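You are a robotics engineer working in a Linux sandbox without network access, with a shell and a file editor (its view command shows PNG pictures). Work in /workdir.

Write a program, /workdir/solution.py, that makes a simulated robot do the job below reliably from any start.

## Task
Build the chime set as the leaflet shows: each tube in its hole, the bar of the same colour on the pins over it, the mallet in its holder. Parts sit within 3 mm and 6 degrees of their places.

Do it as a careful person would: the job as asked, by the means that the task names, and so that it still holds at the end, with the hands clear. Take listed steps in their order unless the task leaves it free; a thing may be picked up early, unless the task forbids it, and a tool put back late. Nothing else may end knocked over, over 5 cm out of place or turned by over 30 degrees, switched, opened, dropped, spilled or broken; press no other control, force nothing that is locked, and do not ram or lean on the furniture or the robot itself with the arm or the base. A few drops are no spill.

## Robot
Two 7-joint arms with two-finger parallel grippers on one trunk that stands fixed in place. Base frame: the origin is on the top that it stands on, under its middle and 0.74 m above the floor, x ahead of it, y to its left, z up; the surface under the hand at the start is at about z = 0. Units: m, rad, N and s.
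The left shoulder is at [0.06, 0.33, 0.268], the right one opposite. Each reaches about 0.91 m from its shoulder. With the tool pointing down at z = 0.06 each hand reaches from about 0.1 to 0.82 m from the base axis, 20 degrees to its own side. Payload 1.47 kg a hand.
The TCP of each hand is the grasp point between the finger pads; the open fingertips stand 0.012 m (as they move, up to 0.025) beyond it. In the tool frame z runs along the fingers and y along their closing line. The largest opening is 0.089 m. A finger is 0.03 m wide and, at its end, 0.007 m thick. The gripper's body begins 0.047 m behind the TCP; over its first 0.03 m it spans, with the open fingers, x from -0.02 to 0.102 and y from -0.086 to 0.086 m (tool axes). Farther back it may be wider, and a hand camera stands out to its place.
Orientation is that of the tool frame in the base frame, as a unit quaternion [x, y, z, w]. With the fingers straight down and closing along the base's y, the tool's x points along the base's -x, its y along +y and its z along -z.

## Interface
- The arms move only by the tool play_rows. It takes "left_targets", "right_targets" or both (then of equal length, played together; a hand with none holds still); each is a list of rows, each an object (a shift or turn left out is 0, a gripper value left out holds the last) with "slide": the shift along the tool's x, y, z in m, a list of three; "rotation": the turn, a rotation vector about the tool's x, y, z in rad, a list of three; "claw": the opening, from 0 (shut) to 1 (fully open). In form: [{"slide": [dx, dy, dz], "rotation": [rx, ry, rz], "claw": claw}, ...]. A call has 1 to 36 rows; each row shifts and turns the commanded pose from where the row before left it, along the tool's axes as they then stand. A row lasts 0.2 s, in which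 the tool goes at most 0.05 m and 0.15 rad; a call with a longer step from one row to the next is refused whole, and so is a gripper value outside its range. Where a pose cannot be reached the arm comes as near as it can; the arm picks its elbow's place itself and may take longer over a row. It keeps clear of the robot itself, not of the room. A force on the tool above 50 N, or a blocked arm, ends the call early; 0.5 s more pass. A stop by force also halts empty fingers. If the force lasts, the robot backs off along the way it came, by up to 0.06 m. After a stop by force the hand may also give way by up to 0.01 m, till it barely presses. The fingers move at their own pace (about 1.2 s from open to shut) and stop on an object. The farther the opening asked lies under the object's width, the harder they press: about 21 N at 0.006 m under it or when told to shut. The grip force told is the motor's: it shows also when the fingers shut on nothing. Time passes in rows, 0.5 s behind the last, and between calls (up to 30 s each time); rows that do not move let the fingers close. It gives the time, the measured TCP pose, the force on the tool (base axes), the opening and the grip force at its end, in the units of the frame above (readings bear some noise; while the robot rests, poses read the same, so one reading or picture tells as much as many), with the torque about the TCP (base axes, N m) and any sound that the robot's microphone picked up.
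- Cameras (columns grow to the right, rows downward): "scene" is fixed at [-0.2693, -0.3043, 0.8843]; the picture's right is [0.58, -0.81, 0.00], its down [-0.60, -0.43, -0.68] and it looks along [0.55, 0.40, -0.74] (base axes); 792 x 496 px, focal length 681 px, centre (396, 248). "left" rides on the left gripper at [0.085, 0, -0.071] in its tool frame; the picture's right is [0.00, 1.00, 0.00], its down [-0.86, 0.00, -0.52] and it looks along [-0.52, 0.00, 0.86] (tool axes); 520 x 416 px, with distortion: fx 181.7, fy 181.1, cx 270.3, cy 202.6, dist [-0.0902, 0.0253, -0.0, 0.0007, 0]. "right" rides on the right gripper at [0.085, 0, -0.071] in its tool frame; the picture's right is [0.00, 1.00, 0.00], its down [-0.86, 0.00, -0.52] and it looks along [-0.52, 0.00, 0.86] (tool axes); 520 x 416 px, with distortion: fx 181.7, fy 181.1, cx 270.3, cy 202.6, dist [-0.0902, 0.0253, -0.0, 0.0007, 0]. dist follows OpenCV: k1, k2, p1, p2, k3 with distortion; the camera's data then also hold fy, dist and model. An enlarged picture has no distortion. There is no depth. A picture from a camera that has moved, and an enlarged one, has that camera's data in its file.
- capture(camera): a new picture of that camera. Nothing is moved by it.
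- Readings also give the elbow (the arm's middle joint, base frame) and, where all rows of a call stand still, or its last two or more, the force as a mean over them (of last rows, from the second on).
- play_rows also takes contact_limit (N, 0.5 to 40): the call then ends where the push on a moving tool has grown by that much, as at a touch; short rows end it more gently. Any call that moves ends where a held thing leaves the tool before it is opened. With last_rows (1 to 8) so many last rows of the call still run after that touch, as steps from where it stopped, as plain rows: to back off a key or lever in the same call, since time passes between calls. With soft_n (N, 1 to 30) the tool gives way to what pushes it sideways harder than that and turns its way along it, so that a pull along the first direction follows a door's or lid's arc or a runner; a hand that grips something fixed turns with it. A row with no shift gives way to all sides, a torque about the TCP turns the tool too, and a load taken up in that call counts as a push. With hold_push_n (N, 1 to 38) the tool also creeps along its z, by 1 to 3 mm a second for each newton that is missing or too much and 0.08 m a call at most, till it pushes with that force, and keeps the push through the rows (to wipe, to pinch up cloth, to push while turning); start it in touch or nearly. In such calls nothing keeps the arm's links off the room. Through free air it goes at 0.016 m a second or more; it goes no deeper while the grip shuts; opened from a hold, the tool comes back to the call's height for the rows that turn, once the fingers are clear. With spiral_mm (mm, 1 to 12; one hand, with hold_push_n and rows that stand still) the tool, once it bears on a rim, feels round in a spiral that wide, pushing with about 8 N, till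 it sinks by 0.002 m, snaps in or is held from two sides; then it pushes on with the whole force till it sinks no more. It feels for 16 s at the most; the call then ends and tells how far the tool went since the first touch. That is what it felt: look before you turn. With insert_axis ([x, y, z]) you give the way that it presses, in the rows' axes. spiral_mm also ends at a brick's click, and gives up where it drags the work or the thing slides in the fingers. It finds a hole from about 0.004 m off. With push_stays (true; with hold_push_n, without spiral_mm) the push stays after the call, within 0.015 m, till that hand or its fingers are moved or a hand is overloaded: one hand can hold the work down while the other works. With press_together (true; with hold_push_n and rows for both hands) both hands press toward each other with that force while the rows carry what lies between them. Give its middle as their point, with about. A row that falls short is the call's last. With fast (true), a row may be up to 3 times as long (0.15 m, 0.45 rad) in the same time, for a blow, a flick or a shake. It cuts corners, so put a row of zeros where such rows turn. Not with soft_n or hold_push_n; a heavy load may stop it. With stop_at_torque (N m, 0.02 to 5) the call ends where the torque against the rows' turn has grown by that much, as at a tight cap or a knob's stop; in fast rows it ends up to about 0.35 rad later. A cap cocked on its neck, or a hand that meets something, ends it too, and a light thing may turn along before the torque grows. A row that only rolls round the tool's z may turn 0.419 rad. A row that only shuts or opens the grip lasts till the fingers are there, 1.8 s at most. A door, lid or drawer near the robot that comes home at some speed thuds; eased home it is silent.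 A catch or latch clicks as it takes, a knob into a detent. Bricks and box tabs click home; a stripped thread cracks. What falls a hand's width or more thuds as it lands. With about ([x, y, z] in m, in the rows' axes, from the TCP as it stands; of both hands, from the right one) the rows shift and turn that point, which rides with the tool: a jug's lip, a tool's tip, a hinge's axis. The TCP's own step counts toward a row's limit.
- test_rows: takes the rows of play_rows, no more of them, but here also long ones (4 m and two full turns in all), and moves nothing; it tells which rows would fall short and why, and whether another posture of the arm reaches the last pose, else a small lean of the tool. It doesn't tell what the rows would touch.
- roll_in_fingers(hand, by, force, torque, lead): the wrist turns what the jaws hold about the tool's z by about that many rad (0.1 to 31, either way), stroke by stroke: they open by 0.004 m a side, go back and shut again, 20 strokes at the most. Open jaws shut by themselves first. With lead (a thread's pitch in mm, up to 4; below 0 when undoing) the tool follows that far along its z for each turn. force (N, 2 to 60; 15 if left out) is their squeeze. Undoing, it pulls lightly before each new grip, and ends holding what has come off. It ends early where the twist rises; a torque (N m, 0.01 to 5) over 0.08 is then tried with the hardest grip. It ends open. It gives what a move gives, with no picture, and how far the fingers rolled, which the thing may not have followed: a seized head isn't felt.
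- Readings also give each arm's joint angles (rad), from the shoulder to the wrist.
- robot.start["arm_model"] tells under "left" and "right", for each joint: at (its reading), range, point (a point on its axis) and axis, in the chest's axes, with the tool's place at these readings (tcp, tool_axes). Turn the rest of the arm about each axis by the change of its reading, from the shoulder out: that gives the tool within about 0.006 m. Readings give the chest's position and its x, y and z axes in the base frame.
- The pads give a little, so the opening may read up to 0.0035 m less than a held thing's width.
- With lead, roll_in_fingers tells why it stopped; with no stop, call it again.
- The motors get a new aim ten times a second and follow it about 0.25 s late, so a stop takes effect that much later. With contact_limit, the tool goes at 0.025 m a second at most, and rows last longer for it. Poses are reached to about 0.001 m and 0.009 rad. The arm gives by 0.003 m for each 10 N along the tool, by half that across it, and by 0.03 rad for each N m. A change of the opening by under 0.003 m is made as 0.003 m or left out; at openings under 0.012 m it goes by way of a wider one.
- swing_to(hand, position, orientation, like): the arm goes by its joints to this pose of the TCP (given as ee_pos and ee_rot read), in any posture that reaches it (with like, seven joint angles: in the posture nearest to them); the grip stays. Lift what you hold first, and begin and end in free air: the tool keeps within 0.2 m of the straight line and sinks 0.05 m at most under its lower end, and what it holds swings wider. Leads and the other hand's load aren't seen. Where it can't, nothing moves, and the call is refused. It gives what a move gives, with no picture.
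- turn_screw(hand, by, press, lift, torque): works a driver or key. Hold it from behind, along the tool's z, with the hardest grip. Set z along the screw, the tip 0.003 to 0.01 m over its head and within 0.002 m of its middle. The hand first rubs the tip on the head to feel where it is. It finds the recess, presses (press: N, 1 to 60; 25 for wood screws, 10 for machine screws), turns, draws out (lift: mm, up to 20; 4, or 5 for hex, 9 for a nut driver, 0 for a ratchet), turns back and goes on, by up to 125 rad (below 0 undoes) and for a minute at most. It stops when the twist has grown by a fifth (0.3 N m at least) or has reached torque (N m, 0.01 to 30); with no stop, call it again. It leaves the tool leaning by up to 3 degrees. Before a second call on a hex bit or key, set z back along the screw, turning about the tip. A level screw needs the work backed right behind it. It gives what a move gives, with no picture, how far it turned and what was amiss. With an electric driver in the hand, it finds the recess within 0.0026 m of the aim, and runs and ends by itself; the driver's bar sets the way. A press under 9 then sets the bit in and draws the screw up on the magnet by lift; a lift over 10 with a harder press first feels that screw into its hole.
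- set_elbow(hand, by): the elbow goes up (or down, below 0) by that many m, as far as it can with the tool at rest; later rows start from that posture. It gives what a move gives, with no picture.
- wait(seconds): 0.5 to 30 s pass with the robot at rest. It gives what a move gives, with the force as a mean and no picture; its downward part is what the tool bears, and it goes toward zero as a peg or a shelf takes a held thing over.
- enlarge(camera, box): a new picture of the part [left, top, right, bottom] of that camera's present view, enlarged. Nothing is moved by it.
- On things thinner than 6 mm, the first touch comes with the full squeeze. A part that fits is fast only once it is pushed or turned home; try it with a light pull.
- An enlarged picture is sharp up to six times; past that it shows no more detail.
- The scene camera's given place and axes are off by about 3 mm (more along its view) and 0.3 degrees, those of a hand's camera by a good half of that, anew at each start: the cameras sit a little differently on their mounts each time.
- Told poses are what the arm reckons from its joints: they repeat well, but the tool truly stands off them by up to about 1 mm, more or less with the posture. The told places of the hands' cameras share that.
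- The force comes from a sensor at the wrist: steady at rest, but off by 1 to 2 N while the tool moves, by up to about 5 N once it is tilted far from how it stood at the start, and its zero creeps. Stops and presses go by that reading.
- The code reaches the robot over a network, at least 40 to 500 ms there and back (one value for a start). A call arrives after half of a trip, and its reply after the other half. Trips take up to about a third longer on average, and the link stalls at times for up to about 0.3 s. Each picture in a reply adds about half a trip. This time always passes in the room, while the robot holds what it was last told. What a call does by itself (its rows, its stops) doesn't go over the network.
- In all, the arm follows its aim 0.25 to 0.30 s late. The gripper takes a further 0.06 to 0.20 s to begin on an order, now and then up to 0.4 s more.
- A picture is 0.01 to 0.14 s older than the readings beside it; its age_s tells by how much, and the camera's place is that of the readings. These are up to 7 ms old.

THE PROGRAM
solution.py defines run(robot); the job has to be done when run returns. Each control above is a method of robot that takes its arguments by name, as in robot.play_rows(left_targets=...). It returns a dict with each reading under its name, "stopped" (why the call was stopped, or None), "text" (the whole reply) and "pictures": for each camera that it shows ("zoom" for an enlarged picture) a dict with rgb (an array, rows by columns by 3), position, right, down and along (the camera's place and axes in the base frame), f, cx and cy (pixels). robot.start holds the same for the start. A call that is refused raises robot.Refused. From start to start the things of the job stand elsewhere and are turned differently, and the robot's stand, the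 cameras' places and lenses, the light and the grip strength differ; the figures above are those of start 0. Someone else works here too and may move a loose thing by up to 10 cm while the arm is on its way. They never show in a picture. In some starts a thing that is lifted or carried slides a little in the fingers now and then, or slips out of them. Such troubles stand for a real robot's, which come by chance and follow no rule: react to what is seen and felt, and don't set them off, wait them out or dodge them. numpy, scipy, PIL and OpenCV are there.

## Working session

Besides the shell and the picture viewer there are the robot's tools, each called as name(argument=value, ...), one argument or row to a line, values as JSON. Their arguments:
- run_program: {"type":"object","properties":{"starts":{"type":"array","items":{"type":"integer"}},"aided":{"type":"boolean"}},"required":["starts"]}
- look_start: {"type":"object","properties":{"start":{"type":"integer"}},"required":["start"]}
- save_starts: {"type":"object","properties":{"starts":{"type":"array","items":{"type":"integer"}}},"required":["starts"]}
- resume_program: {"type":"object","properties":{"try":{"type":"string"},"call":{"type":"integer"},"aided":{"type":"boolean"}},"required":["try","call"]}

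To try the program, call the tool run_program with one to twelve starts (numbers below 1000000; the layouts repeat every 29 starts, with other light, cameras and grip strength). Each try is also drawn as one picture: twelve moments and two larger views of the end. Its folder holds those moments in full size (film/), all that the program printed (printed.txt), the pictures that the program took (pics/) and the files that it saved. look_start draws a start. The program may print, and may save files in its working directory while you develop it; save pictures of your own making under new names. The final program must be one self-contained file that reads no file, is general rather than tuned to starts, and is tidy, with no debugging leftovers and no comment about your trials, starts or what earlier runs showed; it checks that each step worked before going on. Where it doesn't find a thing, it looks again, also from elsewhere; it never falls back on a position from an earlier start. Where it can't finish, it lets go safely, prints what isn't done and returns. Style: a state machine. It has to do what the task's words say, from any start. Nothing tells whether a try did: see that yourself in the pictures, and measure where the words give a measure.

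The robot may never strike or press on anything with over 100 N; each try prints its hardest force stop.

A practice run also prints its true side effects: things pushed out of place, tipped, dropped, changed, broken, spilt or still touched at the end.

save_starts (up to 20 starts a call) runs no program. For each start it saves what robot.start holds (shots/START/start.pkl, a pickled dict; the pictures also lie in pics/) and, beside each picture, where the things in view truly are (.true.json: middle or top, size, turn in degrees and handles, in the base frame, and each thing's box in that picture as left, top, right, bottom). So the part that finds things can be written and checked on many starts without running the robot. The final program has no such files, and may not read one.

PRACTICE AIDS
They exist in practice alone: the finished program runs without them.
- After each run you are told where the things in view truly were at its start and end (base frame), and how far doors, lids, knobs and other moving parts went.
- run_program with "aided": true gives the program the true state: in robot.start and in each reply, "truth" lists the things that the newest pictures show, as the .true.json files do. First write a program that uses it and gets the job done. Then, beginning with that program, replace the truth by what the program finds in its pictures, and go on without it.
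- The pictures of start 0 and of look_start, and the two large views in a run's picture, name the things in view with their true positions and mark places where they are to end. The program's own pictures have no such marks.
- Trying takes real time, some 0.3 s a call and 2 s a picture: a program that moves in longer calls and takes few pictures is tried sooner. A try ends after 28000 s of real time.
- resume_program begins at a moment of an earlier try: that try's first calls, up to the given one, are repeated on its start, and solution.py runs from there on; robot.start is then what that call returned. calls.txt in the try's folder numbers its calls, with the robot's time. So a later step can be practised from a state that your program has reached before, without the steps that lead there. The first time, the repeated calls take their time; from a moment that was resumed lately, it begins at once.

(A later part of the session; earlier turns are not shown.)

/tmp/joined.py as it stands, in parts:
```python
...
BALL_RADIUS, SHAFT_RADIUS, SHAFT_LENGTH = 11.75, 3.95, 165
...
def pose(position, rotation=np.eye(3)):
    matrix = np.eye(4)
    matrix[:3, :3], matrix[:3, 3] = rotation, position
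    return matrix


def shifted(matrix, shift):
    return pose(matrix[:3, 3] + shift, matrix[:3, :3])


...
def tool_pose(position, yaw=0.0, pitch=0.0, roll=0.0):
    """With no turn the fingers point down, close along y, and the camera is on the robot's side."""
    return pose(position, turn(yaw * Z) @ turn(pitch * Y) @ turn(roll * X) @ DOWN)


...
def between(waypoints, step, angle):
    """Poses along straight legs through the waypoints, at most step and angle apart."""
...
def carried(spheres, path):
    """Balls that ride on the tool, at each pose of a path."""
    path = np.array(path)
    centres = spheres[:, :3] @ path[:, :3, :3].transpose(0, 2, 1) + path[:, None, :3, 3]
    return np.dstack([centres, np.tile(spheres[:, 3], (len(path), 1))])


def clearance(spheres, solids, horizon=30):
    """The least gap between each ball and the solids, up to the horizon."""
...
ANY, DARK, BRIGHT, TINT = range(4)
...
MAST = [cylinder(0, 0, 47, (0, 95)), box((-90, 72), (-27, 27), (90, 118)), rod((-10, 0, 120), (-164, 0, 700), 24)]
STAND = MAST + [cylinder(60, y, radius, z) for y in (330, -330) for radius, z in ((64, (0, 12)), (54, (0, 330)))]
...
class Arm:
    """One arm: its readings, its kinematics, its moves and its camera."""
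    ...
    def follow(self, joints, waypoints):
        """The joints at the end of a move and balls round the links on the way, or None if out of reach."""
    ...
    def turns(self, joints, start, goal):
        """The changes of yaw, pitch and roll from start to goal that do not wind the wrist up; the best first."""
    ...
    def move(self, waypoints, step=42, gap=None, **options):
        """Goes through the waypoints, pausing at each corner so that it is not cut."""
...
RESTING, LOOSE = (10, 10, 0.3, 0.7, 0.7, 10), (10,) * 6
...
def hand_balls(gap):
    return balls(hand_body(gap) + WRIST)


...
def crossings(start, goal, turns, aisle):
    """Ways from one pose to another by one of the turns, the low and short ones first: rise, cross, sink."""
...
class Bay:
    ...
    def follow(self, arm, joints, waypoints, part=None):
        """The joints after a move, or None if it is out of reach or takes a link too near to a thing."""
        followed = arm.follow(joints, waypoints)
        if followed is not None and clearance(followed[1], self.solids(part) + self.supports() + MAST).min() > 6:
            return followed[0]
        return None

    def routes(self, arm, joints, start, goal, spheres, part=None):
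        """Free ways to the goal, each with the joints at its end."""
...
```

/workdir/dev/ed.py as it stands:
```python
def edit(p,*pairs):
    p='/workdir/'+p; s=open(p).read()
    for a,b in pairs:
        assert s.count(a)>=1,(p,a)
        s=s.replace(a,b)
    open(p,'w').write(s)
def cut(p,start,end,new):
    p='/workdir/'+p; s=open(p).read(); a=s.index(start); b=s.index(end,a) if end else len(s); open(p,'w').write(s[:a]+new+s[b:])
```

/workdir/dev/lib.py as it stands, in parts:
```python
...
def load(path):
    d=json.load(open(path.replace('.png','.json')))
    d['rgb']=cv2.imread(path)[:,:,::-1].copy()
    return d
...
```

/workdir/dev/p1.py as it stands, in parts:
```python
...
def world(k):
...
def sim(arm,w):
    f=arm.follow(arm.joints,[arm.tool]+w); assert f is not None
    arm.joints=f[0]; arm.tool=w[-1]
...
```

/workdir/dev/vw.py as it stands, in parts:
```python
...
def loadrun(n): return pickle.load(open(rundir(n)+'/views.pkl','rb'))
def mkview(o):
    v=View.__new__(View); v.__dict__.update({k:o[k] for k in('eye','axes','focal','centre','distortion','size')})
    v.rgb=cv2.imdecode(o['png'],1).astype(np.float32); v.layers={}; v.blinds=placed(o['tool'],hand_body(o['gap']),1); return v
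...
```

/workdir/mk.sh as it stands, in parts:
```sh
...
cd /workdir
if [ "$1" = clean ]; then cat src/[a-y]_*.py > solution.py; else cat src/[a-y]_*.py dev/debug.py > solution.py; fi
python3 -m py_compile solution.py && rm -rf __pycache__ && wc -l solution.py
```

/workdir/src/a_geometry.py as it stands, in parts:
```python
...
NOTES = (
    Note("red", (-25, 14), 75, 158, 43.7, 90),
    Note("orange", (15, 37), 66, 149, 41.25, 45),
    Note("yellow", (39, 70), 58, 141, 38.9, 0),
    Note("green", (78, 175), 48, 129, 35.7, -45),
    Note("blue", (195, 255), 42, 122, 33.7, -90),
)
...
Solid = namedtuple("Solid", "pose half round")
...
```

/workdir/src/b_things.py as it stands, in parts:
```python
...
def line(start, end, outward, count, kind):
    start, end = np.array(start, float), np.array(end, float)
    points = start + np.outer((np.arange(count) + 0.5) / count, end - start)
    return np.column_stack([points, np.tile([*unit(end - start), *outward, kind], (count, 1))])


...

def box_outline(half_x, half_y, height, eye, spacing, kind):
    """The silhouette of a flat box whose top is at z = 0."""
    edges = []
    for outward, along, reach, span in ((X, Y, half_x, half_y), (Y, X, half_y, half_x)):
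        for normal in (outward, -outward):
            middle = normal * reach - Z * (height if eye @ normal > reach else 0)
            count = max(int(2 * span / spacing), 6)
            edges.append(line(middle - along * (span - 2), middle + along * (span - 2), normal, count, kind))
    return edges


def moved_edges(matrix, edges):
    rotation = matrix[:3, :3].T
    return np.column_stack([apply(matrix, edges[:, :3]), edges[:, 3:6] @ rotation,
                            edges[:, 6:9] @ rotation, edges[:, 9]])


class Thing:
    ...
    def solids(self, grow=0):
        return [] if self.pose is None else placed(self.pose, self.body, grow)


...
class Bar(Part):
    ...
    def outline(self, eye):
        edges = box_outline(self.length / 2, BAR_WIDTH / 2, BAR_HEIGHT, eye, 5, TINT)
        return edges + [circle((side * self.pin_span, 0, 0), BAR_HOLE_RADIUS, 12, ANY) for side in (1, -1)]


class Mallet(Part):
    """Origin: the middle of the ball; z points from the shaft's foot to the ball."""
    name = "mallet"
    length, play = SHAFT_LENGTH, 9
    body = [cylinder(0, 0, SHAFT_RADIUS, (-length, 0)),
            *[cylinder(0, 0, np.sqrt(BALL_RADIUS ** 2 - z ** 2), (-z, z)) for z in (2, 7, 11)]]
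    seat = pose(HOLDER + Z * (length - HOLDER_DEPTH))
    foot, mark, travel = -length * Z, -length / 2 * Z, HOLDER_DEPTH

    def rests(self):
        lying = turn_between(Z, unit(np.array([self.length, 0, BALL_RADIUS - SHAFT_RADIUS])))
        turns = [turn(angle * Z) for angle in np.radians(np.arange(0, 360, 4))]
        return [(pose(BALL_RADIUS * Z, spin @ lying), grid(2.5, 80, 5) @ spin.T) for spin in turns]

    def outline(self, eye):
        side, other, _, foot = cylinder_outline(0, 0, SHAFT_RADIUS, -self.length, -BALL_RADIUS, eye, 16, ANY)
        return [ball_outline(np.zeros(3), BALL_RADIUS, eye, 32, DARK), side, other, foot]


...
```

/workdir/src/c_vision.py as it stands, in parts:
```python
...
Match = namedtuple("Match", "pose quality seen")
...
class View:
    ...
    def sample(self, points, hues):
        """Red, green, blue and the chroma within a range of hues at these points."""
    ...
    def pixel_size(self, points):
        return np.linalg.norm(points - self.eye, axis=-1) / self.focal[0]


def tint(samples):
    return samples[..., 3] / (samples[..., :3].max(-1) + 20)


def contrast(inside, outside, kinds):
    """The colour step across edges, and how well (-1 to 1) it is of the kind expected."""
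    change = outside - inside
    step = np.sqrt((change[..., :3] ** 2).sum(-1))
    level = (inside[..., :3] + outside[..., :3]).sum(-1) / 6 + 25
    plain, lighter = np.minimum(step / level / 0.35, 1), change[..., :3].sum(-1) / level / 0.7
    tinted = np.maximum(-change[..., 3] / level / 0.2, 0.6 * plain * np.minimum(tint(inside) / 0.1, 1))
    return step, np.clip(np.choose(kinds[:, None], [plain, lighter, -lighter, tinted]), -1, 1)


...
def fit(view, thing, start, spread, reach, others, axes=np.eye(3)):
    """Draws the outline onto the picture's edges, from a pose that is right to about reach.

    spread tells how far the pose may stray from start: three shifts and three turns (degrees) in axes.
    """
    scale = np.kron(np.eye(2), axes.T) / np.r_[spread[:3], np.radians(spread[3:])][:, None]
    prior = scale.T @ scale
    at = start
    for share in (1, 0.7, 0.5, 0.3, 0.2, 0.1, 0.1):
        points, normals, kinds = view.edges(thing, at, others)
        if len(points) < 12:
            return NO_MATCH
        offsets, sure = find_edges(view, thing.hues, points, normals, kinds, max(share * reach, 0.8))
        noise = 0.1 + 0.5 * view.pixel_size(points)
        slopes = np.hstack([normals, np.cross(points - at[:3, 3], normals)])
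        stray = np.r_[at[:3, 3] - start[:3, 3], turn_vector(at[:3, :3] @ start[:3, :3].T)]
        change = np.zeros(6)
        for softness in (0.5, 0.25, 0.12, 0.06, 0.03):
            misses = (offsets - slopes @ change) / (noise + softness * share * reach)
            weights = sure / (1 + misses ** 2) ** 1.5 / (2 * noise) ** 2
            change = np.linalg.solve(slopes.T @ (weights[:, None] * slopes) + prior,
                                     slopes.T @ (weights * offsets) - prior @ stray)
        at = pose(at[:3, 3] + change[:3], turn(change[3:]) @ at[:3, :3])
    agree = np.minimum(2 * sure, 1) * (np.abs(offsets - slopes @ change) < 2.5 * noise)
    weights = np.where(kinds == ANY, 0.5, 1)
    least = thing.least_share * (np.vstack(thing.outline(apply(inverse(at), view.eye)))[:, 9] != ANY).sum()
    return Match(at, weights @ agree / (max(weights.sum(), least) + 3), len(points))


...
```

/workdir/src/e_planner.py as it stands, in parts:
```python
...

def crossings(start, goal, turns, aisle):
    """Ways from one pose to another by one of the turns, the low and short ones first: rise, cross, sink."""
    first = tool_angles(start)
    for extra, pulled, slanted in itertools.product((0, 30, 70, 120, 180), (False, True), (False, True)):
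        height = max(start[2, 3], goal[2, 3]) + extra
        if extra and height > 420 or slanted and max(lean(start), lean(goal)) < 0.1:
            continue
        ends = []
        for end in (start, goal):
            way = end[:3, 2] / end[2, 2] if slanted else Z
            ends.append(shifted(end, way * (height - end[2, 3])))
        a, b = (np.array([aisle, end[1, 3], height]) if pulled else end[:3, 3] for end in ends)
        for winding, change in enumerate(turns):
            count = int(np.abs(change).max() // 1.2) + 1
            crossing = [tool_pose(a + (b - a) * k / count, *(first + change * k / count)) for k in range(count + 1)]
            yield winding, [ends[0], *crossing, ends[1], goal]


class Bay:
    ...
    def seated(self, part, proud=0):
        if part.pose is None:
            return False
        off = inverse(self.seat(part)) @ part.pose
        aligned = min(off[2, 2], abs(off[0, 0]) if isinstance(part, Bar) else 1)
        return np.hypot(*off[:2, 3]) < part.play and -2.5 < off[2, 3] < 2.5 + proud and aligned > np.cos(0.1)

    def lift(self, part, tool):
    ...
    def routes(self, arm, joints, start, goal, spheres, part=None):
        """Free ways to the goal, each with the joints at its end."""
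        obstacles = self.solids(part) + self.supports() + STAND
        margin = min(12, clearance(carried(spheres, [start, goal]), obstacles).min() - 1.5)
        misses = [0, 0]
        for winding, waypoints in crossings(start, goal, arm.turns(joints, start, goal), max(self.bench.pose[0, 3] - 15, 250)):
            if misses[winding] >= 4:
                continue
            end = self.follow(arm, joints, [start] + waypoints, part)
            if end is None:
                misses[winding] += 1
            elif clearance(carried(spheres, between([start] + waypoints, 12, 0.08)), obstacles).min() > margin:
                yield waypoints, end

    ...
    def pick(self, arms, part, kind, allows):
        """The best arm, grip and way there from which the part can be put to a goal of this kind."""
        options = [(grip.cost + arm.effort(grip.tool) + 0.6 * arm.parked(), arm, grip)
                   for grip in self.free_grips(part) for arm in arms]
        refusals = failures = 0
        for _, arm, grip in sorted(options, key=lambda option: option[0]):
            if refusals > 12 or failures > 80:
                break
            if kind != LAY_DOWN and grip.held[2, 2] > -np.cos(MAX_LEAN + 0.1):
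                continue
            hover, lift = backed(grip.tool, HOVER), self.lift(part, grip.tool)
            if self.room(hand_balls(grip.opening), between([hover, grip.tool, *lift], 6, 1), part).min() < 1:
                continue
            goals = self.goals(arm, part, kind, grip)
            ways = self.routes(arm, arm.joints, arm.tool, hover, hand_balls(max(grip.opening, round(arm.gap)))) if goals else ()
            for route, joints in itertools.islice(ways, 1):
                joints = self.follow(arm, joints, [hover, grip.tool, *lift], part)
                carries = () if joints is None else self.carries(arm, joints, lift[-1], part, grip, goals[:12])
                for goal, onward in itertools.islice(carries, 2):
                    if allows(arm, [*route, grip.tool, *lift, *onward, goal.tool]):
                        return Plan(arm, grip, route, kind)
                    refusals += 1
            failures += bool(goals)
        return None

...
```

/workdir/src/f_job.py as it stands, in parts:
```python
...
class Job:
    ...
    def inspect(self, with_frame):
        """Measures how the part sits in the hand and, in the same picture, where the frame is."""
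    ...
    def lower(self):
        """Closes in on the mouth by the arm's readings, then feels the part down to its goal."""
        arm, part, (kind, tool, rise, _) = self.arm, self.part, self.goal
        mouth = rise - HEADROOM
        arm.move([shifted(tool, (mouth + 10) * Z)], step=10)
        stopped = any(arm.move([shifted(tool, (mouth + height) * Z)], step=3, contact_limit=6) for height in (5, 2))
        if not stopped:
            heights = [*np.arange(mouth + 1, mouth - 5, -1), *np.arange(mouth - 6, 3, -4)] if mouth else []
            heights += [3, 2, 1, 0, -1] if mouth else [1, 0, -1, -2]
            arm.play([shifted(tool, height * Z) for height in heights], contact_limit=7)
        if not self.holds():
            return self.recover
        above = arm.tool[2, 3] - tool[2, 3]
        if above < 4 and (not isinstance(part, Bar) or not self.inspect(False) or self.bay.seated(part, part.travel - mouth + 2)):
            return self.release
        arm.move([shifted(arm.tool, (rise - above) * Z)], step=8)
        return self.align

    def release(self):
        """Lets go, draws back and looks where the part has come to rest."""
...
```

View /workdir/view/m1.png

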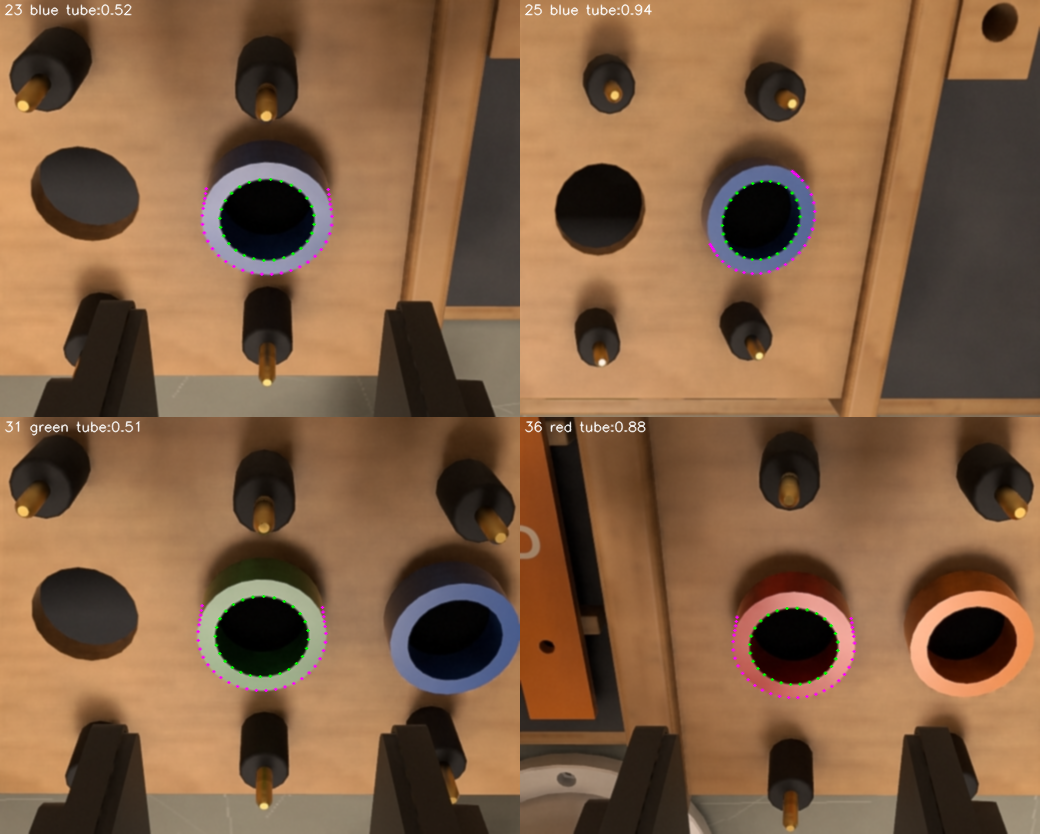

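```bash
cd /workdir; cp -r src /tmp/src_013; python3 - <<'EOF'
import sys; sys.path.insert(0,'dev')
from ed import *
edit('src/c_vision.py',("0.6 * plain * np.minimum(tint(inside) / 0.1, 1))","plain * np.clip(6 * tint(inside), 0.4, 0.6))"),
("""    return Match(at, weights @ agree / (max(weights.sum(), least) + 3), len(points))
""","""    inner = (points - normals * np.maximum(2 * view.pixel_size(points), 1.5)[:, None])[kinds == TINT]
    coloured = min((tint(view.sample(inner[None], thing.hues)) > 0.06).mean() / 0.3, 1) if len(inner) else 1
    return Match(at, (0.5 + coloured / 2) * (weights @ agree) / (max(weights.sum(), least) + 3), len(points))
"""))
edit('src/a_geometry.py',("(195, 255)","(195, 265)"))
EOF
cat > dev/r1.py <<'EOF'
# re-score saved best fits; also score with the wrong colours
from vw import *
import copy
for run in sys.argv[1:]:
    V,S=loadrun(run); print('\n'+run)
    for k,o in enumerate(V):
        best={}
        for f in o['fits']:
            if f[0] not in best or f[2]>best[f[0]][2]+.1*(f[4]==LOOSE): best[f[0]]=f
        v=mkview(o)
        for name,at,q,st,sp,others in best.values():
            if name in('frame','leaflet','mallet'): continue
            others=[Solid(*s) for s in others]; m=fit(v,THINGS[name],at,sp,3,others); wrong=(0,'')
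            for n in NOTES:
                if n.colour not in name:
                    t=copy.copy(THINGS[name]); t.hues=n.hues; wrong=max(wrong,(fit(v,t,at,sp,3,others).quality,n.colour[0]))
            if m.quality<.8 or wrong[0]>.55: print(f'{k}:{name[0]}{name.split()[-1][0]} {q:.2f}>{m.quality:.2f}'+(f' {wrong[1]}{wrong[0]:.2f}' if wrong[0]>.55 else ''),end=' | ')
EOF
cd dev; python3 r1.py 13.1 13.3 13.4 13.5 10
```

```text
13.1
7:ob 0.75>0.74 | 14:rt 0.81>0.79 | 26:bt 0.32>0.19 | 35:gt 0.84>0.94 y0.56 | 39:yt 0.78>0.87 o0.72 | 
13.3
18:yt 0.89>0.93 o0.60 | 23:bt 0.52>0.77 | 30:gt 0.77>0.92 y0.57 | 31:gt 0.51>0.72 | 36:rt 0.79>0.85 o0.59 | 37:yt 0.72>0.81 o0.80 | 38:yt 0.81>0.91 o0.84 | 64:ob 0.79>0.78 | 
13.4
14:rt 0.78>0.78 | 14:bt 0.72>0.79 | 25:rt 0.87>0.94 o0.72 | 29:yt 0.83>0.89 o0.68 | 72:ob 0.80>0.79 | 
13.5
7:ob 0.65>0.65 | 29:rt 0.79>0.85 o0.56 | 54:yb 0.13>0.27 | 64:ob 0.77>0.78 | 
10
5:ob 0.85>0.49 | 7:ob 0.86>0.49 | 30:ot 0.67>0.63 | 40:yt 0.82>0.90 o0.73 | 43:ot 0.34>0.40 | 44:ot 0.70>0.73 | 45:ot 0.67>0.53 | 47:bt 0.64>0.75 | 48:bt 0.79>0.79 | 49:bt 0.68>0.76 | 51:bt 0.65>0.73 | 52:bt 0.65>0.71 | 55:ot 0.71>0.72 | 56:ot 0.65>0.55 | 59:ot 0.73>0.75 | 60:ot 0.66>0.56 | 63:ot 0.70>0.71 | 64:ot 0.68>0.55 | 67:gb 0.50>0.70 y0.77 | 70:gb 0.79>0.43 | 72:gb 0.50>0.42 | 73:gb 0.75>0.58 | 74:gb 0.72>0.56 | 75:gb 0.46>0.49 | 80:gb 0.79>0.69 | 81:gb 0.68>0.60 | 82:gb 0.45>0.57 | 87:gb 0.78>0.69 | 89:gb 0.68>0.60 | 90:gb 0.47>0.49 | 95:gb 0.77>0.61 | 96:gb 0.68>0.54 | 98:rb 0.61>0.55 | 
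```

```bash
cd /workdir/dev; cat s2.py; python3 vw.py 13.5 5 7 40 54
```

```text
from lib import *
import pickle, truth, p1
ims=[]
for k in map(int,sys.argv[1:]):
    st=pickle.load(open(f'/workdir/shots/{k}/start.pkl','rb')); W=p1.world(k); bay=p1.world(k)
    v=View(st['pictures']['right']); v.blinds=placed(tool_of(v),hand_body(89),1)
    for t in bay.tubes: t.pose=None
    s=f'{k:2d}'; items=[]
    for t,w in zip(bay.tubes,W.tubes):
        t0=time.time(); c=bay.candidates(v,t,apply(bay.bench.pose,(0,-200,0)),330)
        n=len(v.edges(w,w.pose,W.solids(w)+STAND)[0])
        d=[distance(a,w.pose)+30*np.linalg.norm(a[:3,2]-w.pose[:3,2]) for a in c]
        r=[i for i,x in enumerate(d) if x<20]
        s+=f" | {t.name[0]}{'L' if w.pose[2,2]<.5 else ' '} {r[0] if r else '-'} n{n:2d} {min(d+[999]):3.0f} {time.time()-t0:.1f}s"
        if r: t.pose=c[r[0]]
        if c: items.append((t,c[0]))
    print(s,flush=True); ims.append(draw(v,items,1.5))
mont(ims[:4],'view/m1.png',2,1)
```

View /workdir/view/m1.png

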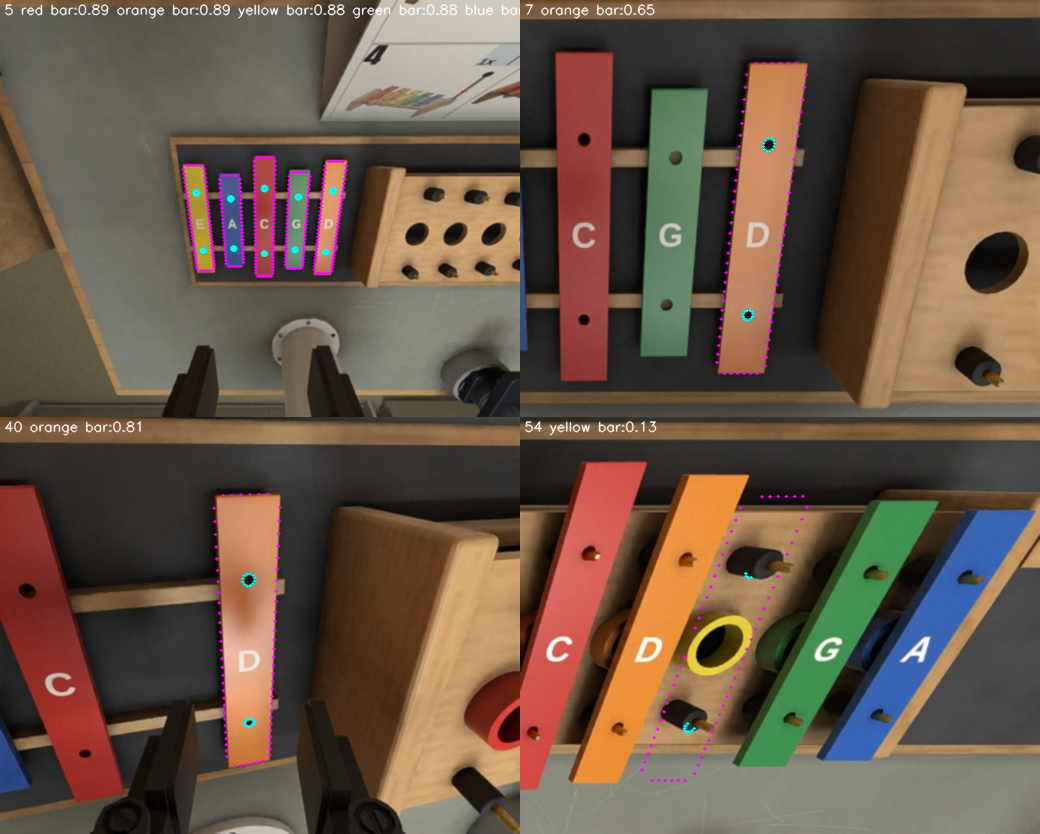

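```bash
cd /workdir; python3 - <<'EOF'
import sys; sys.path.insert(0,'dev')
from ed import *
cut('src/b_things.py','def box_outline(','def moved_edges','''def box_outline(half_x, half_y, height, eye, spacing):
    """The edges of a flat, coloured box whose top is at z = 0; a side that shows has two."""
    edges = []
    for outward, along, reach, span in ((X, Y, half_x, half_y), (Y, X, half_y, half_x)):
        for normal in (outward, -outward):
            start, end = (normal * reach + sense * along * (span - 2) for sense in (-1, 1))
            count = max(int(2 * span / spacing), 6)
            for z in (0, -height) if eye @ normal > reach else (0,):
                edges.append(line(start + z * Z, end + z * Z, normal, count // (1 + (eye @ normal > reach)), TINT))
    return edges


''')
edit('src/b_things.py',("BAR_HEIGHT, eye, 5, TINT)","BAR_HEIGHT, eye, 5)"))
EOF
cat > dev/r2.py <<'EOF'
from vw import *
for run in sys.argv[1:]:
    V,S=loadrun(run); print('\n'+run)
    for k,o in enumerate(V):
        best={}
        for f in o['fits']:
            if f[0] not in best or f[2]>best[f[0]][2]+.3*(f[4]==LOOSE): best[f[0]]=f
        v=mkview(o)
        for name,at,q,st,sp,others in best.values():
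            if 'bar' in name:
                m=fit(v,THINGS[name],at,sp,3,[Solid(*s) for s in others]); d=(m.pose-at)[:3,3]
                if m.quality<.85 or np.abs(d).max()>.3: print(f'{k}:{name[0]} {q:.2f}>{m.quality:.2f}',d.round(1),end=' | ')
EOF
cd dev; python3 r2.py 13.1 13.3 13.4 13.5
cat > /tmp/k.py <<'EOF'
import sys; sys.path.insert(0,'/workdir/dev')
from p1 import *
for k in range(29):
    class Rb: start=pickle.load(open(f'/workdir/shots/{k}/start.pkl','rb'))
    bay=world(k); a=Arm(Rb,'right'); sim(a,[tool_pose((280,a.tool[1,3],360))]); a.gap=44
    r=next(bay.routes(a,a.joints,a.tool,a.parking,hand_balls(44)),None)
    if r is None:
        print(k,a.tool[:3,3],a.joints,bay.bench.pose[:3,3],a.turns(a.joints,a.tool,a.parking))
        for wn,w in itertools.islice(crossings(a.tool,a.parking,a.turns(a.joints,a.tool,a.parking),250),2):
            f=a.follow(a.joints,[a.tool]+w); print('  ',wn,f and (f[0],clearance(f[1],bay.solids()+MAST).min()),clearance(carried(hand_balls(44),between([a.tool]+w,12,.08)),bay.solids()+STAND).min())
EOF
python3 /tmp/k.py
```

```text
13.1
5:g 0.96>0.88 [-0.8  0.1  0. ] | 7:o 0.75>0.85 [-0.  0.  0.] | 41:g 0.92>0.93 [0.8 0.  0.5] | 43:g 0.92>0.92 [ 0.6 -0.   0. ] | 53:b 0.87>0.91 [ 1.1 -0.   0.4] | 
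13.3
5:b 0.95>0.88 [-0.5 -0.1  0. ] | 
13.4

13.5
7:o 0.65>0.82 [-0. -0. -0.] | 9:g 0.92>0.96 [ 0.1  0.5 -0. ] | 37:g 0.90>0.90 [0.7 0.  0.3] | 42:o 0.95>0.91 [0.1 0.2 0.5] | 54:y 0.13>0.27 [0.4 1.4 0.2] | 58:y 0.94>0.95 [ 0.9 -0.   0.2] | 1 [ 280.  -330.3  360. ] [ 1.14 -1.14 -0.5   2.3  -0.47  1.89 -2.39] [235. 139.   0.] [array([-4.71,  0.  ,  0.  ])]
   0 (array([-0.47, -0.73, -0.08,  2.34, -0.05,  1.54,  1.04]), np.float64(30.0)) -20.70714670464713
   0 (array([-0.61, -0.73,  0.01,  2.34,  0.01,  1.54,  0.97]), np.float64(30.0)) 9.099557322346904
2 [ 280.  -330.1  360. ] [ 0.69 -0.97 -0.35  2.33 -0.29  1.74 -2.7 ] [235. 139.   0.] [array([-4.71,  0.  ,  0.  ])]
   0 (array([-0.89, -0.75,  0.19,  2.33,  0.13,  1.55,  0.82]), np.float64(30.0)) -20.70714670464713
   0 (array([-1.04, -0.77,  0.28,  2.33,  0.2 ,  1.56,  0.74]), np.float64(30.0)) 9.1055770696473
26 [ 280.  -329.8  360. ] [ 1.01 -1.08 -0.46  2.31 -0.42  1.84 -2.48] [235. 139.   0.] [array([-4.71,  0.  ,  0.  ])]
   0 (array([-0.6 , -0.73,  0.  ,  2.34,  0.  ,  1.54,  0.98]), np.float64(30.0)) -20.70714670464713
   0 (array([-0.73, -0.73,  0.09,  2.34,  0.06,  1.54,  0.9 ]), np.float64(30.0)) 9.114935795259367
```

```bash
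cd /workdir; for r in runs/010_start0 runs/013_start5; do grep -B9 -A1 "left the tool" $r/log.txt | cut -c1-260 | sed 's/ q\[.*\] / /'; echo; done; for r in runs/013_start* runs/010_start0; do echo $r; grep -A3 "ALIGN" $r/log.txt | grep -E "fit v[0-9]* [a-z]* ?(tube|bar|mallet)" | sed -E 's/.*fit v[0-9]+ (.)[a-z]* ?(.)[a-z]* q([0-9.]+).*(d\[.*\])/\1\2 \4/' | tr '\n' ' '; echo; done
```

```text
[ 6045  2282]     fit v66 green bar q0.69 n86 [284.9 413.4  26.7] z[ 0.4  0.  57.3] yaw0.2 d[-0.  -0.4  0.1]
[ 6045  2282]     fit v66 green bar q0.69 n86 [284.9 413.4  26.8] z[ 0.4  0.1 57.3] yaw0.2 d[ 0.  -0.4  0.1]
[ 6045  2282] GRASP green bar
[ 6047  2285]     play left n6 {'contact_limit': 6} -> [285.1 412.8  78.8] [-179.8   -0.6    0.3] gap38.0 F[-1.3 -0.2 -0.9] 
[ 6048  2287]     play left n7 {'contact_limit': 6} -> [284.3 413.6  48.8] [-179.8   -0.5   -0.3] gap38.0 F[-1.  -0.1 -1.3] 
[ 6049  2288]     play left n1 {'contact_limit': 6} -> [284.5 413.8  44.3] [-179.9   -0.5   -0.3] gap38.0 F[-1.3 -0.3 -1. ] 
[ 6050  2289]     play left n1  -> [284.6 413.8  44.4] [-179.9   -0.2   -0. ] gap26.0 F[-1.4 -0.5 -1. ] 
[ 6052  2291]     play left n4  -> [285.2 412.9  83.4] [-179.9   -0.6   -0.1] gap26.0 F[-1.2 -0.4 -1.5] 
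[ 6052  2291] CARRY green bar
[ 6055  2294]     play left n19  -> [285.5 287.3 223.9] [-179.9   -0.3   -0.2] gap0.0 F[-1.2 -0.1 -1.6] stopped in row 11 (left hand): the held thing left the tool; the commanded pose is now the measured one
[ 6055  2294] RECOVER green bar

[ 460  361]     play left n16  -> [282.3 495.3 105.2] [-179.8    0.1   -0.1] gap37.8 F[-0.1  0.3  0.2] 
[ 461  361]     fit v52 yellow bar q0.96 n92 [284.  494.5  27. ] z[-0.1  0.  57.3] yaw0.0 d[-0.2 -0.2  0. ]
[ 461  361] GRASP yellow bar
[ 462  363]     play left n3  -> [283.4 494.9  75.8] [-179.9    0.2   -0.1] gap37.8 F[-0.1  0.4  0.3] 
[ 463  366]     play left n6 6 -> [283.7 494.5  47.6] [-179.9    0.2   -0.2] gap37.8 F[-0.3  0.4  0.2] 
[ 464  367]     play left n1 6 -> [283.9 494.5  44.5] [-179.9    0.2   -0.2] gap37.8 F[0.  0.4 0.2] 
[ 467  368]     play left n1  -> [283.8 494.5  44.6] [-179.9    0.2   -0.2] gap26.1 F[-0.1  0.4  0.3] 
[ 469  370]     play left n4  -> [283.8 494.9  83.3] [180.   -0.1   0.3] gap26.1 F[-0.1  0.  -0.4] 
[ 469  370] CARRY yellow bar
[ 472  373]     play left n16  -> [284.  455.5 154.7] [180.   -0.    0.1] gap0.0 F[-0.1  0.2  0.2] stopped in row 6 (left hand): the held thing left the tool; the commanded pose is now the measured one
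[ 472  373] RECOVER yellow bar

runs/013_start1
ot d[ 0.3 -1.1  0.7] bt d[ 1.4 -1.4  0.5] [ 155  104]     fit v29 blue tube q0.79 n84 [236.6  44.6 145.3] z[-0.2 -0.  57.3] yaw-74.6  rt d[ 0.8 -0.6  0. ] gt d[ 0.7 -0.9  0.3] yt d[ 0.8 -1.9 -1.2] gb d[-0.2 -1.1  0.1] ob d[-0.2 -0.6  0.3] rb d[-0.6 -0.7 -0.2] bb d[-0.9 -0.6 -0.4] yb d[ 0.4 -0.7 -3. ] mt d[ 0.1 -1.4  0.7] 
runs/013_start3
bt d[-0.   0.7  0.6] [ 106   68]     fit v22 blue tube q0.77 n87 [235.4  49.9 144.9] z[-0.2 -0.2 57.3] yaw-75.1  ot d[-0.9  0.4 -0.9] gt d[-1.1  0.5 -0.7] [ 174  123]     fit v30 green tube q0.77 n90 [234.9  94.8 150.8] z[-0.3 -0.3 57.3] yaw-60.0  rt d[0.5 1.1 0.6] yt d[0.1 0.8 0.5] gb d[ 0.   0.7 -0.3] ob d[0.2 0.4 0.9] rb d[-0.   0.5  0.5] bb d[-0.5  0.5 -2.4] [ 410  288]     fit v53 blue bar q0.81 n70 [235.7  25.8 132.9] z[ 0.1 -0.  57.3] yaw0.0  yb d[-0.5  0.1 -0. ] mt d[-0.5  0.9  0.1] 
runs/013_start4
ot d[-0.5  1.2  0.4] rt d[-1.4  0.9  0.1] yt d[-0.6  0.7 -0.8] gt d[-1.1  1.8 -0.7] bt d[-0.3  0.9 -0.3] [ 410  262]     fit v34 blue tube q0.78 n87 [269.4 -90.8  44.3] z[-40.9 -39.9   4.8] yaw46.4  bt d[ 0.3  0.3 -0.8] bt d[ 1.1 -0.4  0.1] gt d[-0.6  0.7 -2.2] gt d[0.5 0.4 0.3] gb d[-0.   0.8 -0.1] ob d[-0.   0.7  0.5] rb d[0.  0.6 0.7] bb d[-0.3  0.2 -0.5] yb d[-0.3 -0.2 -0.4] mt d[-0.2  1.   1. ] 
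runs/013_start5
ot d[ 0.4 -0.1  1.2] gt d[ 0.5 -0.6  0.3] rt d[-0.2 -0.2  0.9] bt d[ 0.6 -0.8  0.1] yt d[-0.7 -0.9 -0.5] gb d[-1.3 -0.8 -0.8] ob d[-0.3 -0.3  0.3] rb d[ 0.1 -0.2  0.1] bb d[-0.7 -0.7 -0.5] yb d[-0.1 -0.5 -0.7] mt d[ 1.1 -0.8  2.9] 
runs/010_start0
ot d[-1.6  1.4 -0.6] gt d[1.  0.7 0.8] [  181   150]     fit v32 green tube q0.80 n88 [286.3 145.  151.5] z[-0.2  0.8 57.3] yaw75.2  rt d[-0.   1.4  0.4] yt d[-0.7  1.4  0.3] bt d[-0.6  0.5  4.2] [  552   409]     fit v53 blue tube q0.78 n88 [213.5 -95.5  49.2] z[  0.1 -56.9   6.5] yaw-89.9  mt d[0.9 2.3 1.7] mt d[0.3 0.1 0.2] mt d[-0.9 -1.3 -0.1] [ 6666  2604]     fit v104 mallet q0.95 n87 [334.5  18.3 270.7] z[ 3.2  6.1 56.9] yaw-0.3  mt d[-0.7 -0.5 -0.2] mt d[-0.4 -0.4  0.7] mt d[-0.6 -0.1 -0.3] [ 6691  2629]     fit v108 mallet q0.95 n87 [336.   19.6 271.4] z[ 3.7  7.  56.7] yaw-0.4  
```

```bash
cd /workdir; sed -n '/plan yellow bar/,/plan mallet/p' runs/013_start1/log.txt | sed -n '/CARRY/,$p' | cut -c1-200 | sed 's/ q\[.*\]//';  sed -n '/plan blue bar/,/plan yellow bar/p' runs/013_start3/log.txt | sed -n '/CARRY/,$p' | cut -c1-200 | sed 's/ q\[.*\]//'; cd dev; python3 vw.py 13.1 53 57 58
```

```text
[ 427  304] CARRY yellow bar
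[ 432  308]     play left n16  -> [233.1 116.2 153.8] [179.9   0.1  -0.2] gap26.0 F[-0.4 -0.6 -0.5] 
[ 432  308] ALIGN yellow bar
[ 433  308]     fit v57 yellow bar q0.95 n84 [233.5 115.6 133.1] z[-0.2 -0.2 57.3] yaw-0.1 d[ 0.4 -0.7 -3. ]
[ 433  308]     fit v57 frame q0.68 n19 [234.5 137.8  86.6] z[ 0.  -0.  57.3] yaw0.1 d[ 0.1  0.  -0. ]
[ 433  308] LOWER yellow bar
[ 433  308]   goal seat [234.2 138.5 129.5] [-180.    -0.1   -0.1] rise 28.3 held [ 0.4  0.7 20.7] z[ -0.1  -0.1 -57.3] yaw-0.1
[ 434  310]     play left n3  -> [233.8 138.3 151.6] [180.    0.1  -0.2] gap26.0 F[-0.8 -0.7 -0.6] 
[ 435  310]     play left n2 6 -> [234.1 138.9 147.2] [180.   -0.2   0.2] gap26.0 F[-0.6 -0.6 -0.5] 
[ 436  312]     play left n2 6 -> [234.1 138.7 143.2] [179.9  -0.2   0.2] gap26.0 F[-0.5 -0.5 -0.7] 
[ 439  314]     play left n12 7 -> [233.9 138.2 129.8] [179.9  -0.   -0.1] gap26.0 F[ 0.2 -0.8  2. ] 
[ 440  314]     fit v58 yellow bar q0.93 n78 [234.4 137.4 108.9] z[ 0.1 -0.2 57.3] yaw-0.0 d[ 0.1 -0.1 -0.2]
[ 440  314] RELEASE yellow bar
[ 442  316]     play left n1  -> [233.9 138.3 128.8] [180.   -0.   -0.1] gap34.0 F[-0.2 -0.7 -0.5] 
[ 443  317]     play left n4  -> [234.1 138.3 189.1] [179.9  -0.   -0.1] gap34.0 F[ 0.  -0.5 -0.7] 
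[ 443  317]     fit v59 yellow bar q0.95 n86 [234.5 137.3 108.8] z[ 0.3 -0.2 57.3] yaw0.0 d[-0.2 -0.4 -0.1]
[ 443  317] CHOOSE yellow bar
[ 447  322]     play left n17  -> [278.9 478.6 340.1] [-89.7  -0.1  -0.2] gap34.0 F[-0.5  0.1 -0.6] 
[ 447  322]   plan mallet right seat at[ 290.3 -221.   186.2] [-165    0    0] w24/36 c0.0 3.7s
[ 403  283] CARRY blue bar
[ 408  288]     play left n17  -> [236.3  25.3 153.1] [179.8   0.1  -0.1] gap26.0 F[ 0.3 -0.1 -0.3] 
[ 408  288] ALIGN blue bar
[ 409  288]     fit v53 blue bar q0.80 n70 [235.8  25.8 133.1] z[ 0.   0.  57.3] yaw0.0 d[-0.5  0.5 -2.4]
[ 410  288]     fit v53 blue bar q0.81 n70 [235.7  25.8 132.9] z[ 0.1 -0.  57.3] yaw0.0 
[ 410  288]     fit v53 frame q0.94 n46 [235.6 138.4  86.5] z[ 0.   0.  57.3] yaw0.2 d[-0.7  0.1 -0.2]
[ 410  288] LOWER blue bar
[ 410  288]   goal seat [236.4  47.9 128.7] [179.9   0.1  -0.1] rise 28.3 held [-0.5 -0.5 20. ] z[  0.1  -0.1 -57.3] yaw-0.3
[ 413  290]     play left n3  -> [235.7  47.7 150.5] [179.9   0.1  -0. ] gap26.0 F[ 0.2  0.  -0.9] 
[ 414  291]     play left n2 6 -> [236.5  48.  145.5] [179.9   0.1  -0. ] gap26.0 F[ 0.1  0.1 -0.9] 
[ 415  292]     play left n1 6 -> [236.3  48.  143.2] [179.8  -0.   -0.6] gap26.0 F[ 0.   0.1 -0.8] 
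[ 419  295]     play left n12 7 -> [236.5  47.4 131.2] [179.7  -0.2   0. ] gap26.0 F[0.  0.5 0.8] stopped in row 12 (left hand): the force on the tool changed by 
[ 420  295]     fit v54 blue bar q0.91 n70 [235.5  48.2 108.8] z[ 0.2  0.3 57.3] yaw-0.1 d[-0.3  0.3 -2.4]
[ 420  295] RELEASE blue bar
[ 422  296]     play left n1  -> [236.5  47.3 131.2] [-179.8   -0.2   -0. ] gap34.0 F[ 0.   0.  -0.1] 
[ 423  298]     play left n4  -> [236.8  48.4 191.5] [-179.8   -0.2    0.1] gap34.0 F[ 0.2 -0.2 -0.5] 
[ 424  298]     fit v55 blue bar q0.89 n75 [235.8  47.6 108.7] z[-0.   0.2 57.3] yaw0.3 d[ 0.3 -1.1 -0. ]
[ 424  298] CHOOSE blue bar
[ 424  298]   plan yellow bar left seat at[235.5 495.5  44.6] [-180    0    0] w26/38 c0.0 0.5s
```

View /workdir/view/m1.png

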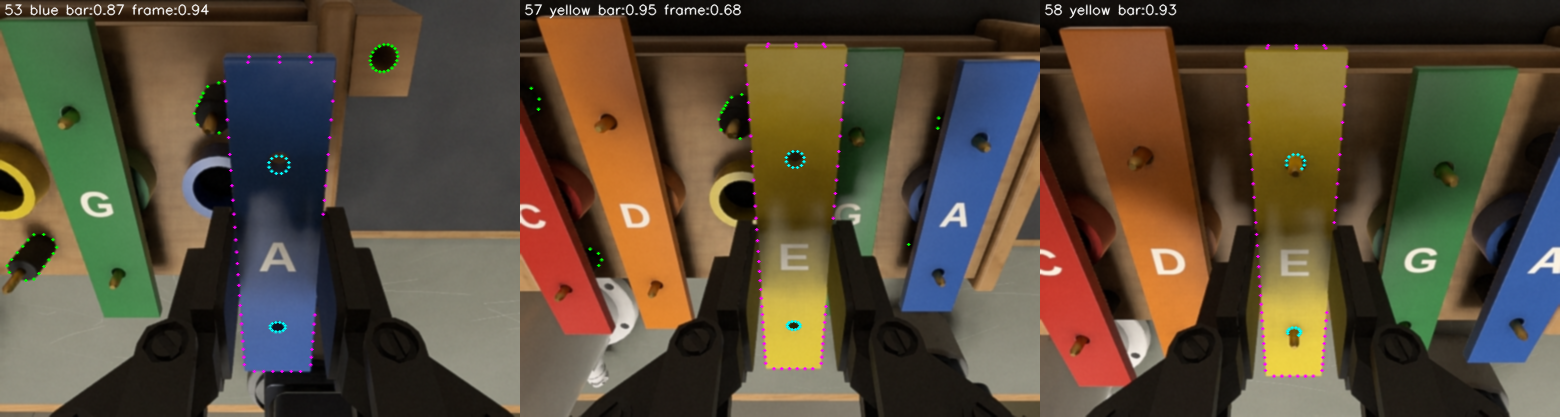

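```bash
cd /workdir; python3 - <<'EOF'
import sys; sys.path.insert(0,'dev')
from ed import *
edit('src/b_things.py',("length, play = SHAFT_LENGTH, 9","length, play = SHAFT_LENGTH, 3"))
edit('src/e_planner.py',
("""        aligned = min(off[2, 2], abs(off[0, 0]) if isinstance(part, Bar) else 1)
        return np.hypot(*off[:2, 3]) < part.play and -2.5 < off[2, 3] < 2.5 + proud and aligned > np.cos(0.1)
""","""        aligned = abs(off[0, 0]) > np.cos(0.06) and off[2, 2] > 0.9 if isinstance(part, Bar) else off[2, 2] > np.cos(0.1)
        return np.hypot(*off[:2, 3]) < part.play and -2.5 < off[2, 3] < 2.5 + proud and aligned
"""),
("def crossings(start, goal, turns, aisle):","def crossings(start, goal, turns):"),
("""    for extra, pulled, slanted in itertools.product((0, 30, 70, 120, 180), (False, True), (False, True)):""",
"""    for extra, aisle, slanted in itertools.product((0, 30, 70, 120, 180), (None, 260, 225), (False, True)):"""),
("height]) if pulled else","height]) if aisle else"),
(", max(self.bench.pose[0, 3] - 15, 250)):","):"),
("misses[winding] >= 4","misses[winding] >= 6"),
("""        refusals = failures = 0
""","""        refused, failures = [], 0
"""),
("""            if refusals > 12 or failures > 80:
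                break
""","""            if len(refused) > 12 or failures > 80:
                break
            if sum(a is arm and np.trace(tool[:3, :3].T @ grip.tool[:3, :3]) > 2.85 for a, tool in refused) > 1:
                continue
"""),
("refusals += 1","refused.append((arm, grip.tool))"))
edit('src/f_job.py',
("""        if not stopped:
            heights""","""        unloaded = arm.force[2]
        if not stopped:
            heights"""),
("""        if above < 4 and (not isinstance(part, Bar) or not self.inspect(False) or self.bay.seated(part, part.travel - mouth + 2)):
            return self.release
""","""        if above < 4 and (not isinstance(part, Bar) or not self.inspect(False) or self.bay.seated(part, part.travel - mouth + 2)):
            for _ in range(3):
                if arm.force[2] - unloaded > 1.2:
                    arm.move([shifted(arm.aim, Z)])
            return self.release
"""))
edit('dev/debug.py',("> 1100","> 2400"))
EOF
python3 /tmp/k.py; cd dev; python3 p1.py 2 6 7 9 | cut -c1-150 | grep -v " bar "; cd ..; ./mk.sh
```

```text
start 2
  red tube     left  seat     at[ 149. -100.   98.] [105   0   0] w30/42 gap10.0 c0.0 -> [235. 229. 114.] [180   0   0] h219 q[-0.4 -0.5  1.7  2.3  0.
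  orange tube  left  seat     at[285. -70.  89.] [120   0   0] w30/42 gap10.0 c0.0 -> [235. 184. 116.] [165   0   0] h210 q[-1.  -0.4  2.   2.2  0.6  
  blue tube    left  lay down at[ 77. -29.  32.] [-7 28  0] w30/42 gap7.4 c1.1 -> [ 165. -136.   44.] [90 28  0] h67 q[ 2.   0.2 -0.7  2.5  0.8  0.9 -
  blue tube    left  lay down at[ 165. -139.   45.] [90 13  0] w30/42 gap10.0 c0.4 -> [ 152. -126.   45.] [ 0 13  0] h82 q[ 0.8  0.3  0.5  2.4 -0.3  0
  blue tube    left  stand up at[ 146. -126.   44.] [  0 -25   0] w30/42 gap10.0 c0.9 -> [ 173. -182.   54.] [60 60  0] h80 q[ 1.6  0.3 -0.   2.3 -0.7
start 6
  blue tube    right lay down at[ 417. -198.   31.] [-70 -34   6] w42/54 gap8.2 c2.6 -> [ 213. -122.   43.] [135   0   5] h94 q[ 1.3  0.3 -0.7  2.5 -0
  blue tube    left  stand up at[ 202. -139.   44.] [ 45 -25   0] w30/42 gap10.0 c0.9 -> [ 201. -223.   54.] [150  60   0] h80 q[ 0.6  0.8  1.   1.8 -
start 7
  green tube   right lay down at[164.  63.  32.] [0 4 0] w25/32 gap1.9 c3.4 -> [ 215. -110.   44.] [90  4  0] h140 q[ 1.   0.2  0.3  2.5  0.   0.5 -1.
  green tube   right lay down at[ 215. -144.   45.] [-90   3   0] w30/42 gap10.0 c0.1 -> [ 197. -126.   45.] [-180    3    0] h83 q[ 1.5 -0.6 -0.9  3.
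  green tube   right stand up at[ 193. -126.   44.] [  0 -26   0] w30/42 gap10.0 c0.9 -> [ 223. -175.   59.] [-60  60   0] h109 q[ 1.8 -0.5 -0.7  3.1 
  green tube   right seat     at[ 215. -161.   71.] [-135    0    0] w30/42 gap10.0 c0.0 -> [285.  94. 116.] [-15   0   0] h192 q[ 2.9  1.5 -1.8  2.9 
  blue tube    right stand up at[129. 105.  32.] [  2 -25   0] w30/42 gap10.0 c0.9 -> [ 250. -142.   54.] [-90  60   0] h140 q[ 1.4  0.3  0.2  2.3 -0.
  blue tube    right seat     at[ 250. -126.   65.] [-135    0    0] w30/42 gap10.0 c0.0 -> [285.  49. 116.] [-165    0    0] h186 q[-0.3 -0.9  1.3  2
start 9
  green tube   right stand up at[119. 172.  32.] [-23 -26   0] w30/42 gap10.0 c0.9 -> [ 250. -142.   59.] [-90  60   0] h105 q[ 1.3  0.6  0.3  1.9 -0.
  green tube   right seat     at[ 250. -126.   71.] [-135    0    0] w30/42 gap10.0 c0.0 -> [285.  94. 116.] [-165    0    0] h192 q[-0.3 -0.9  1.3  2
  mallet       right seat     at[ 340. -220.  186.] [-165    0    0] w24/36 gap10.0 c0.0 -> [335. -10. 231.] [-180    0    0] h281 q[-1.9  0.8  2.3  2
1490 solution.py
```

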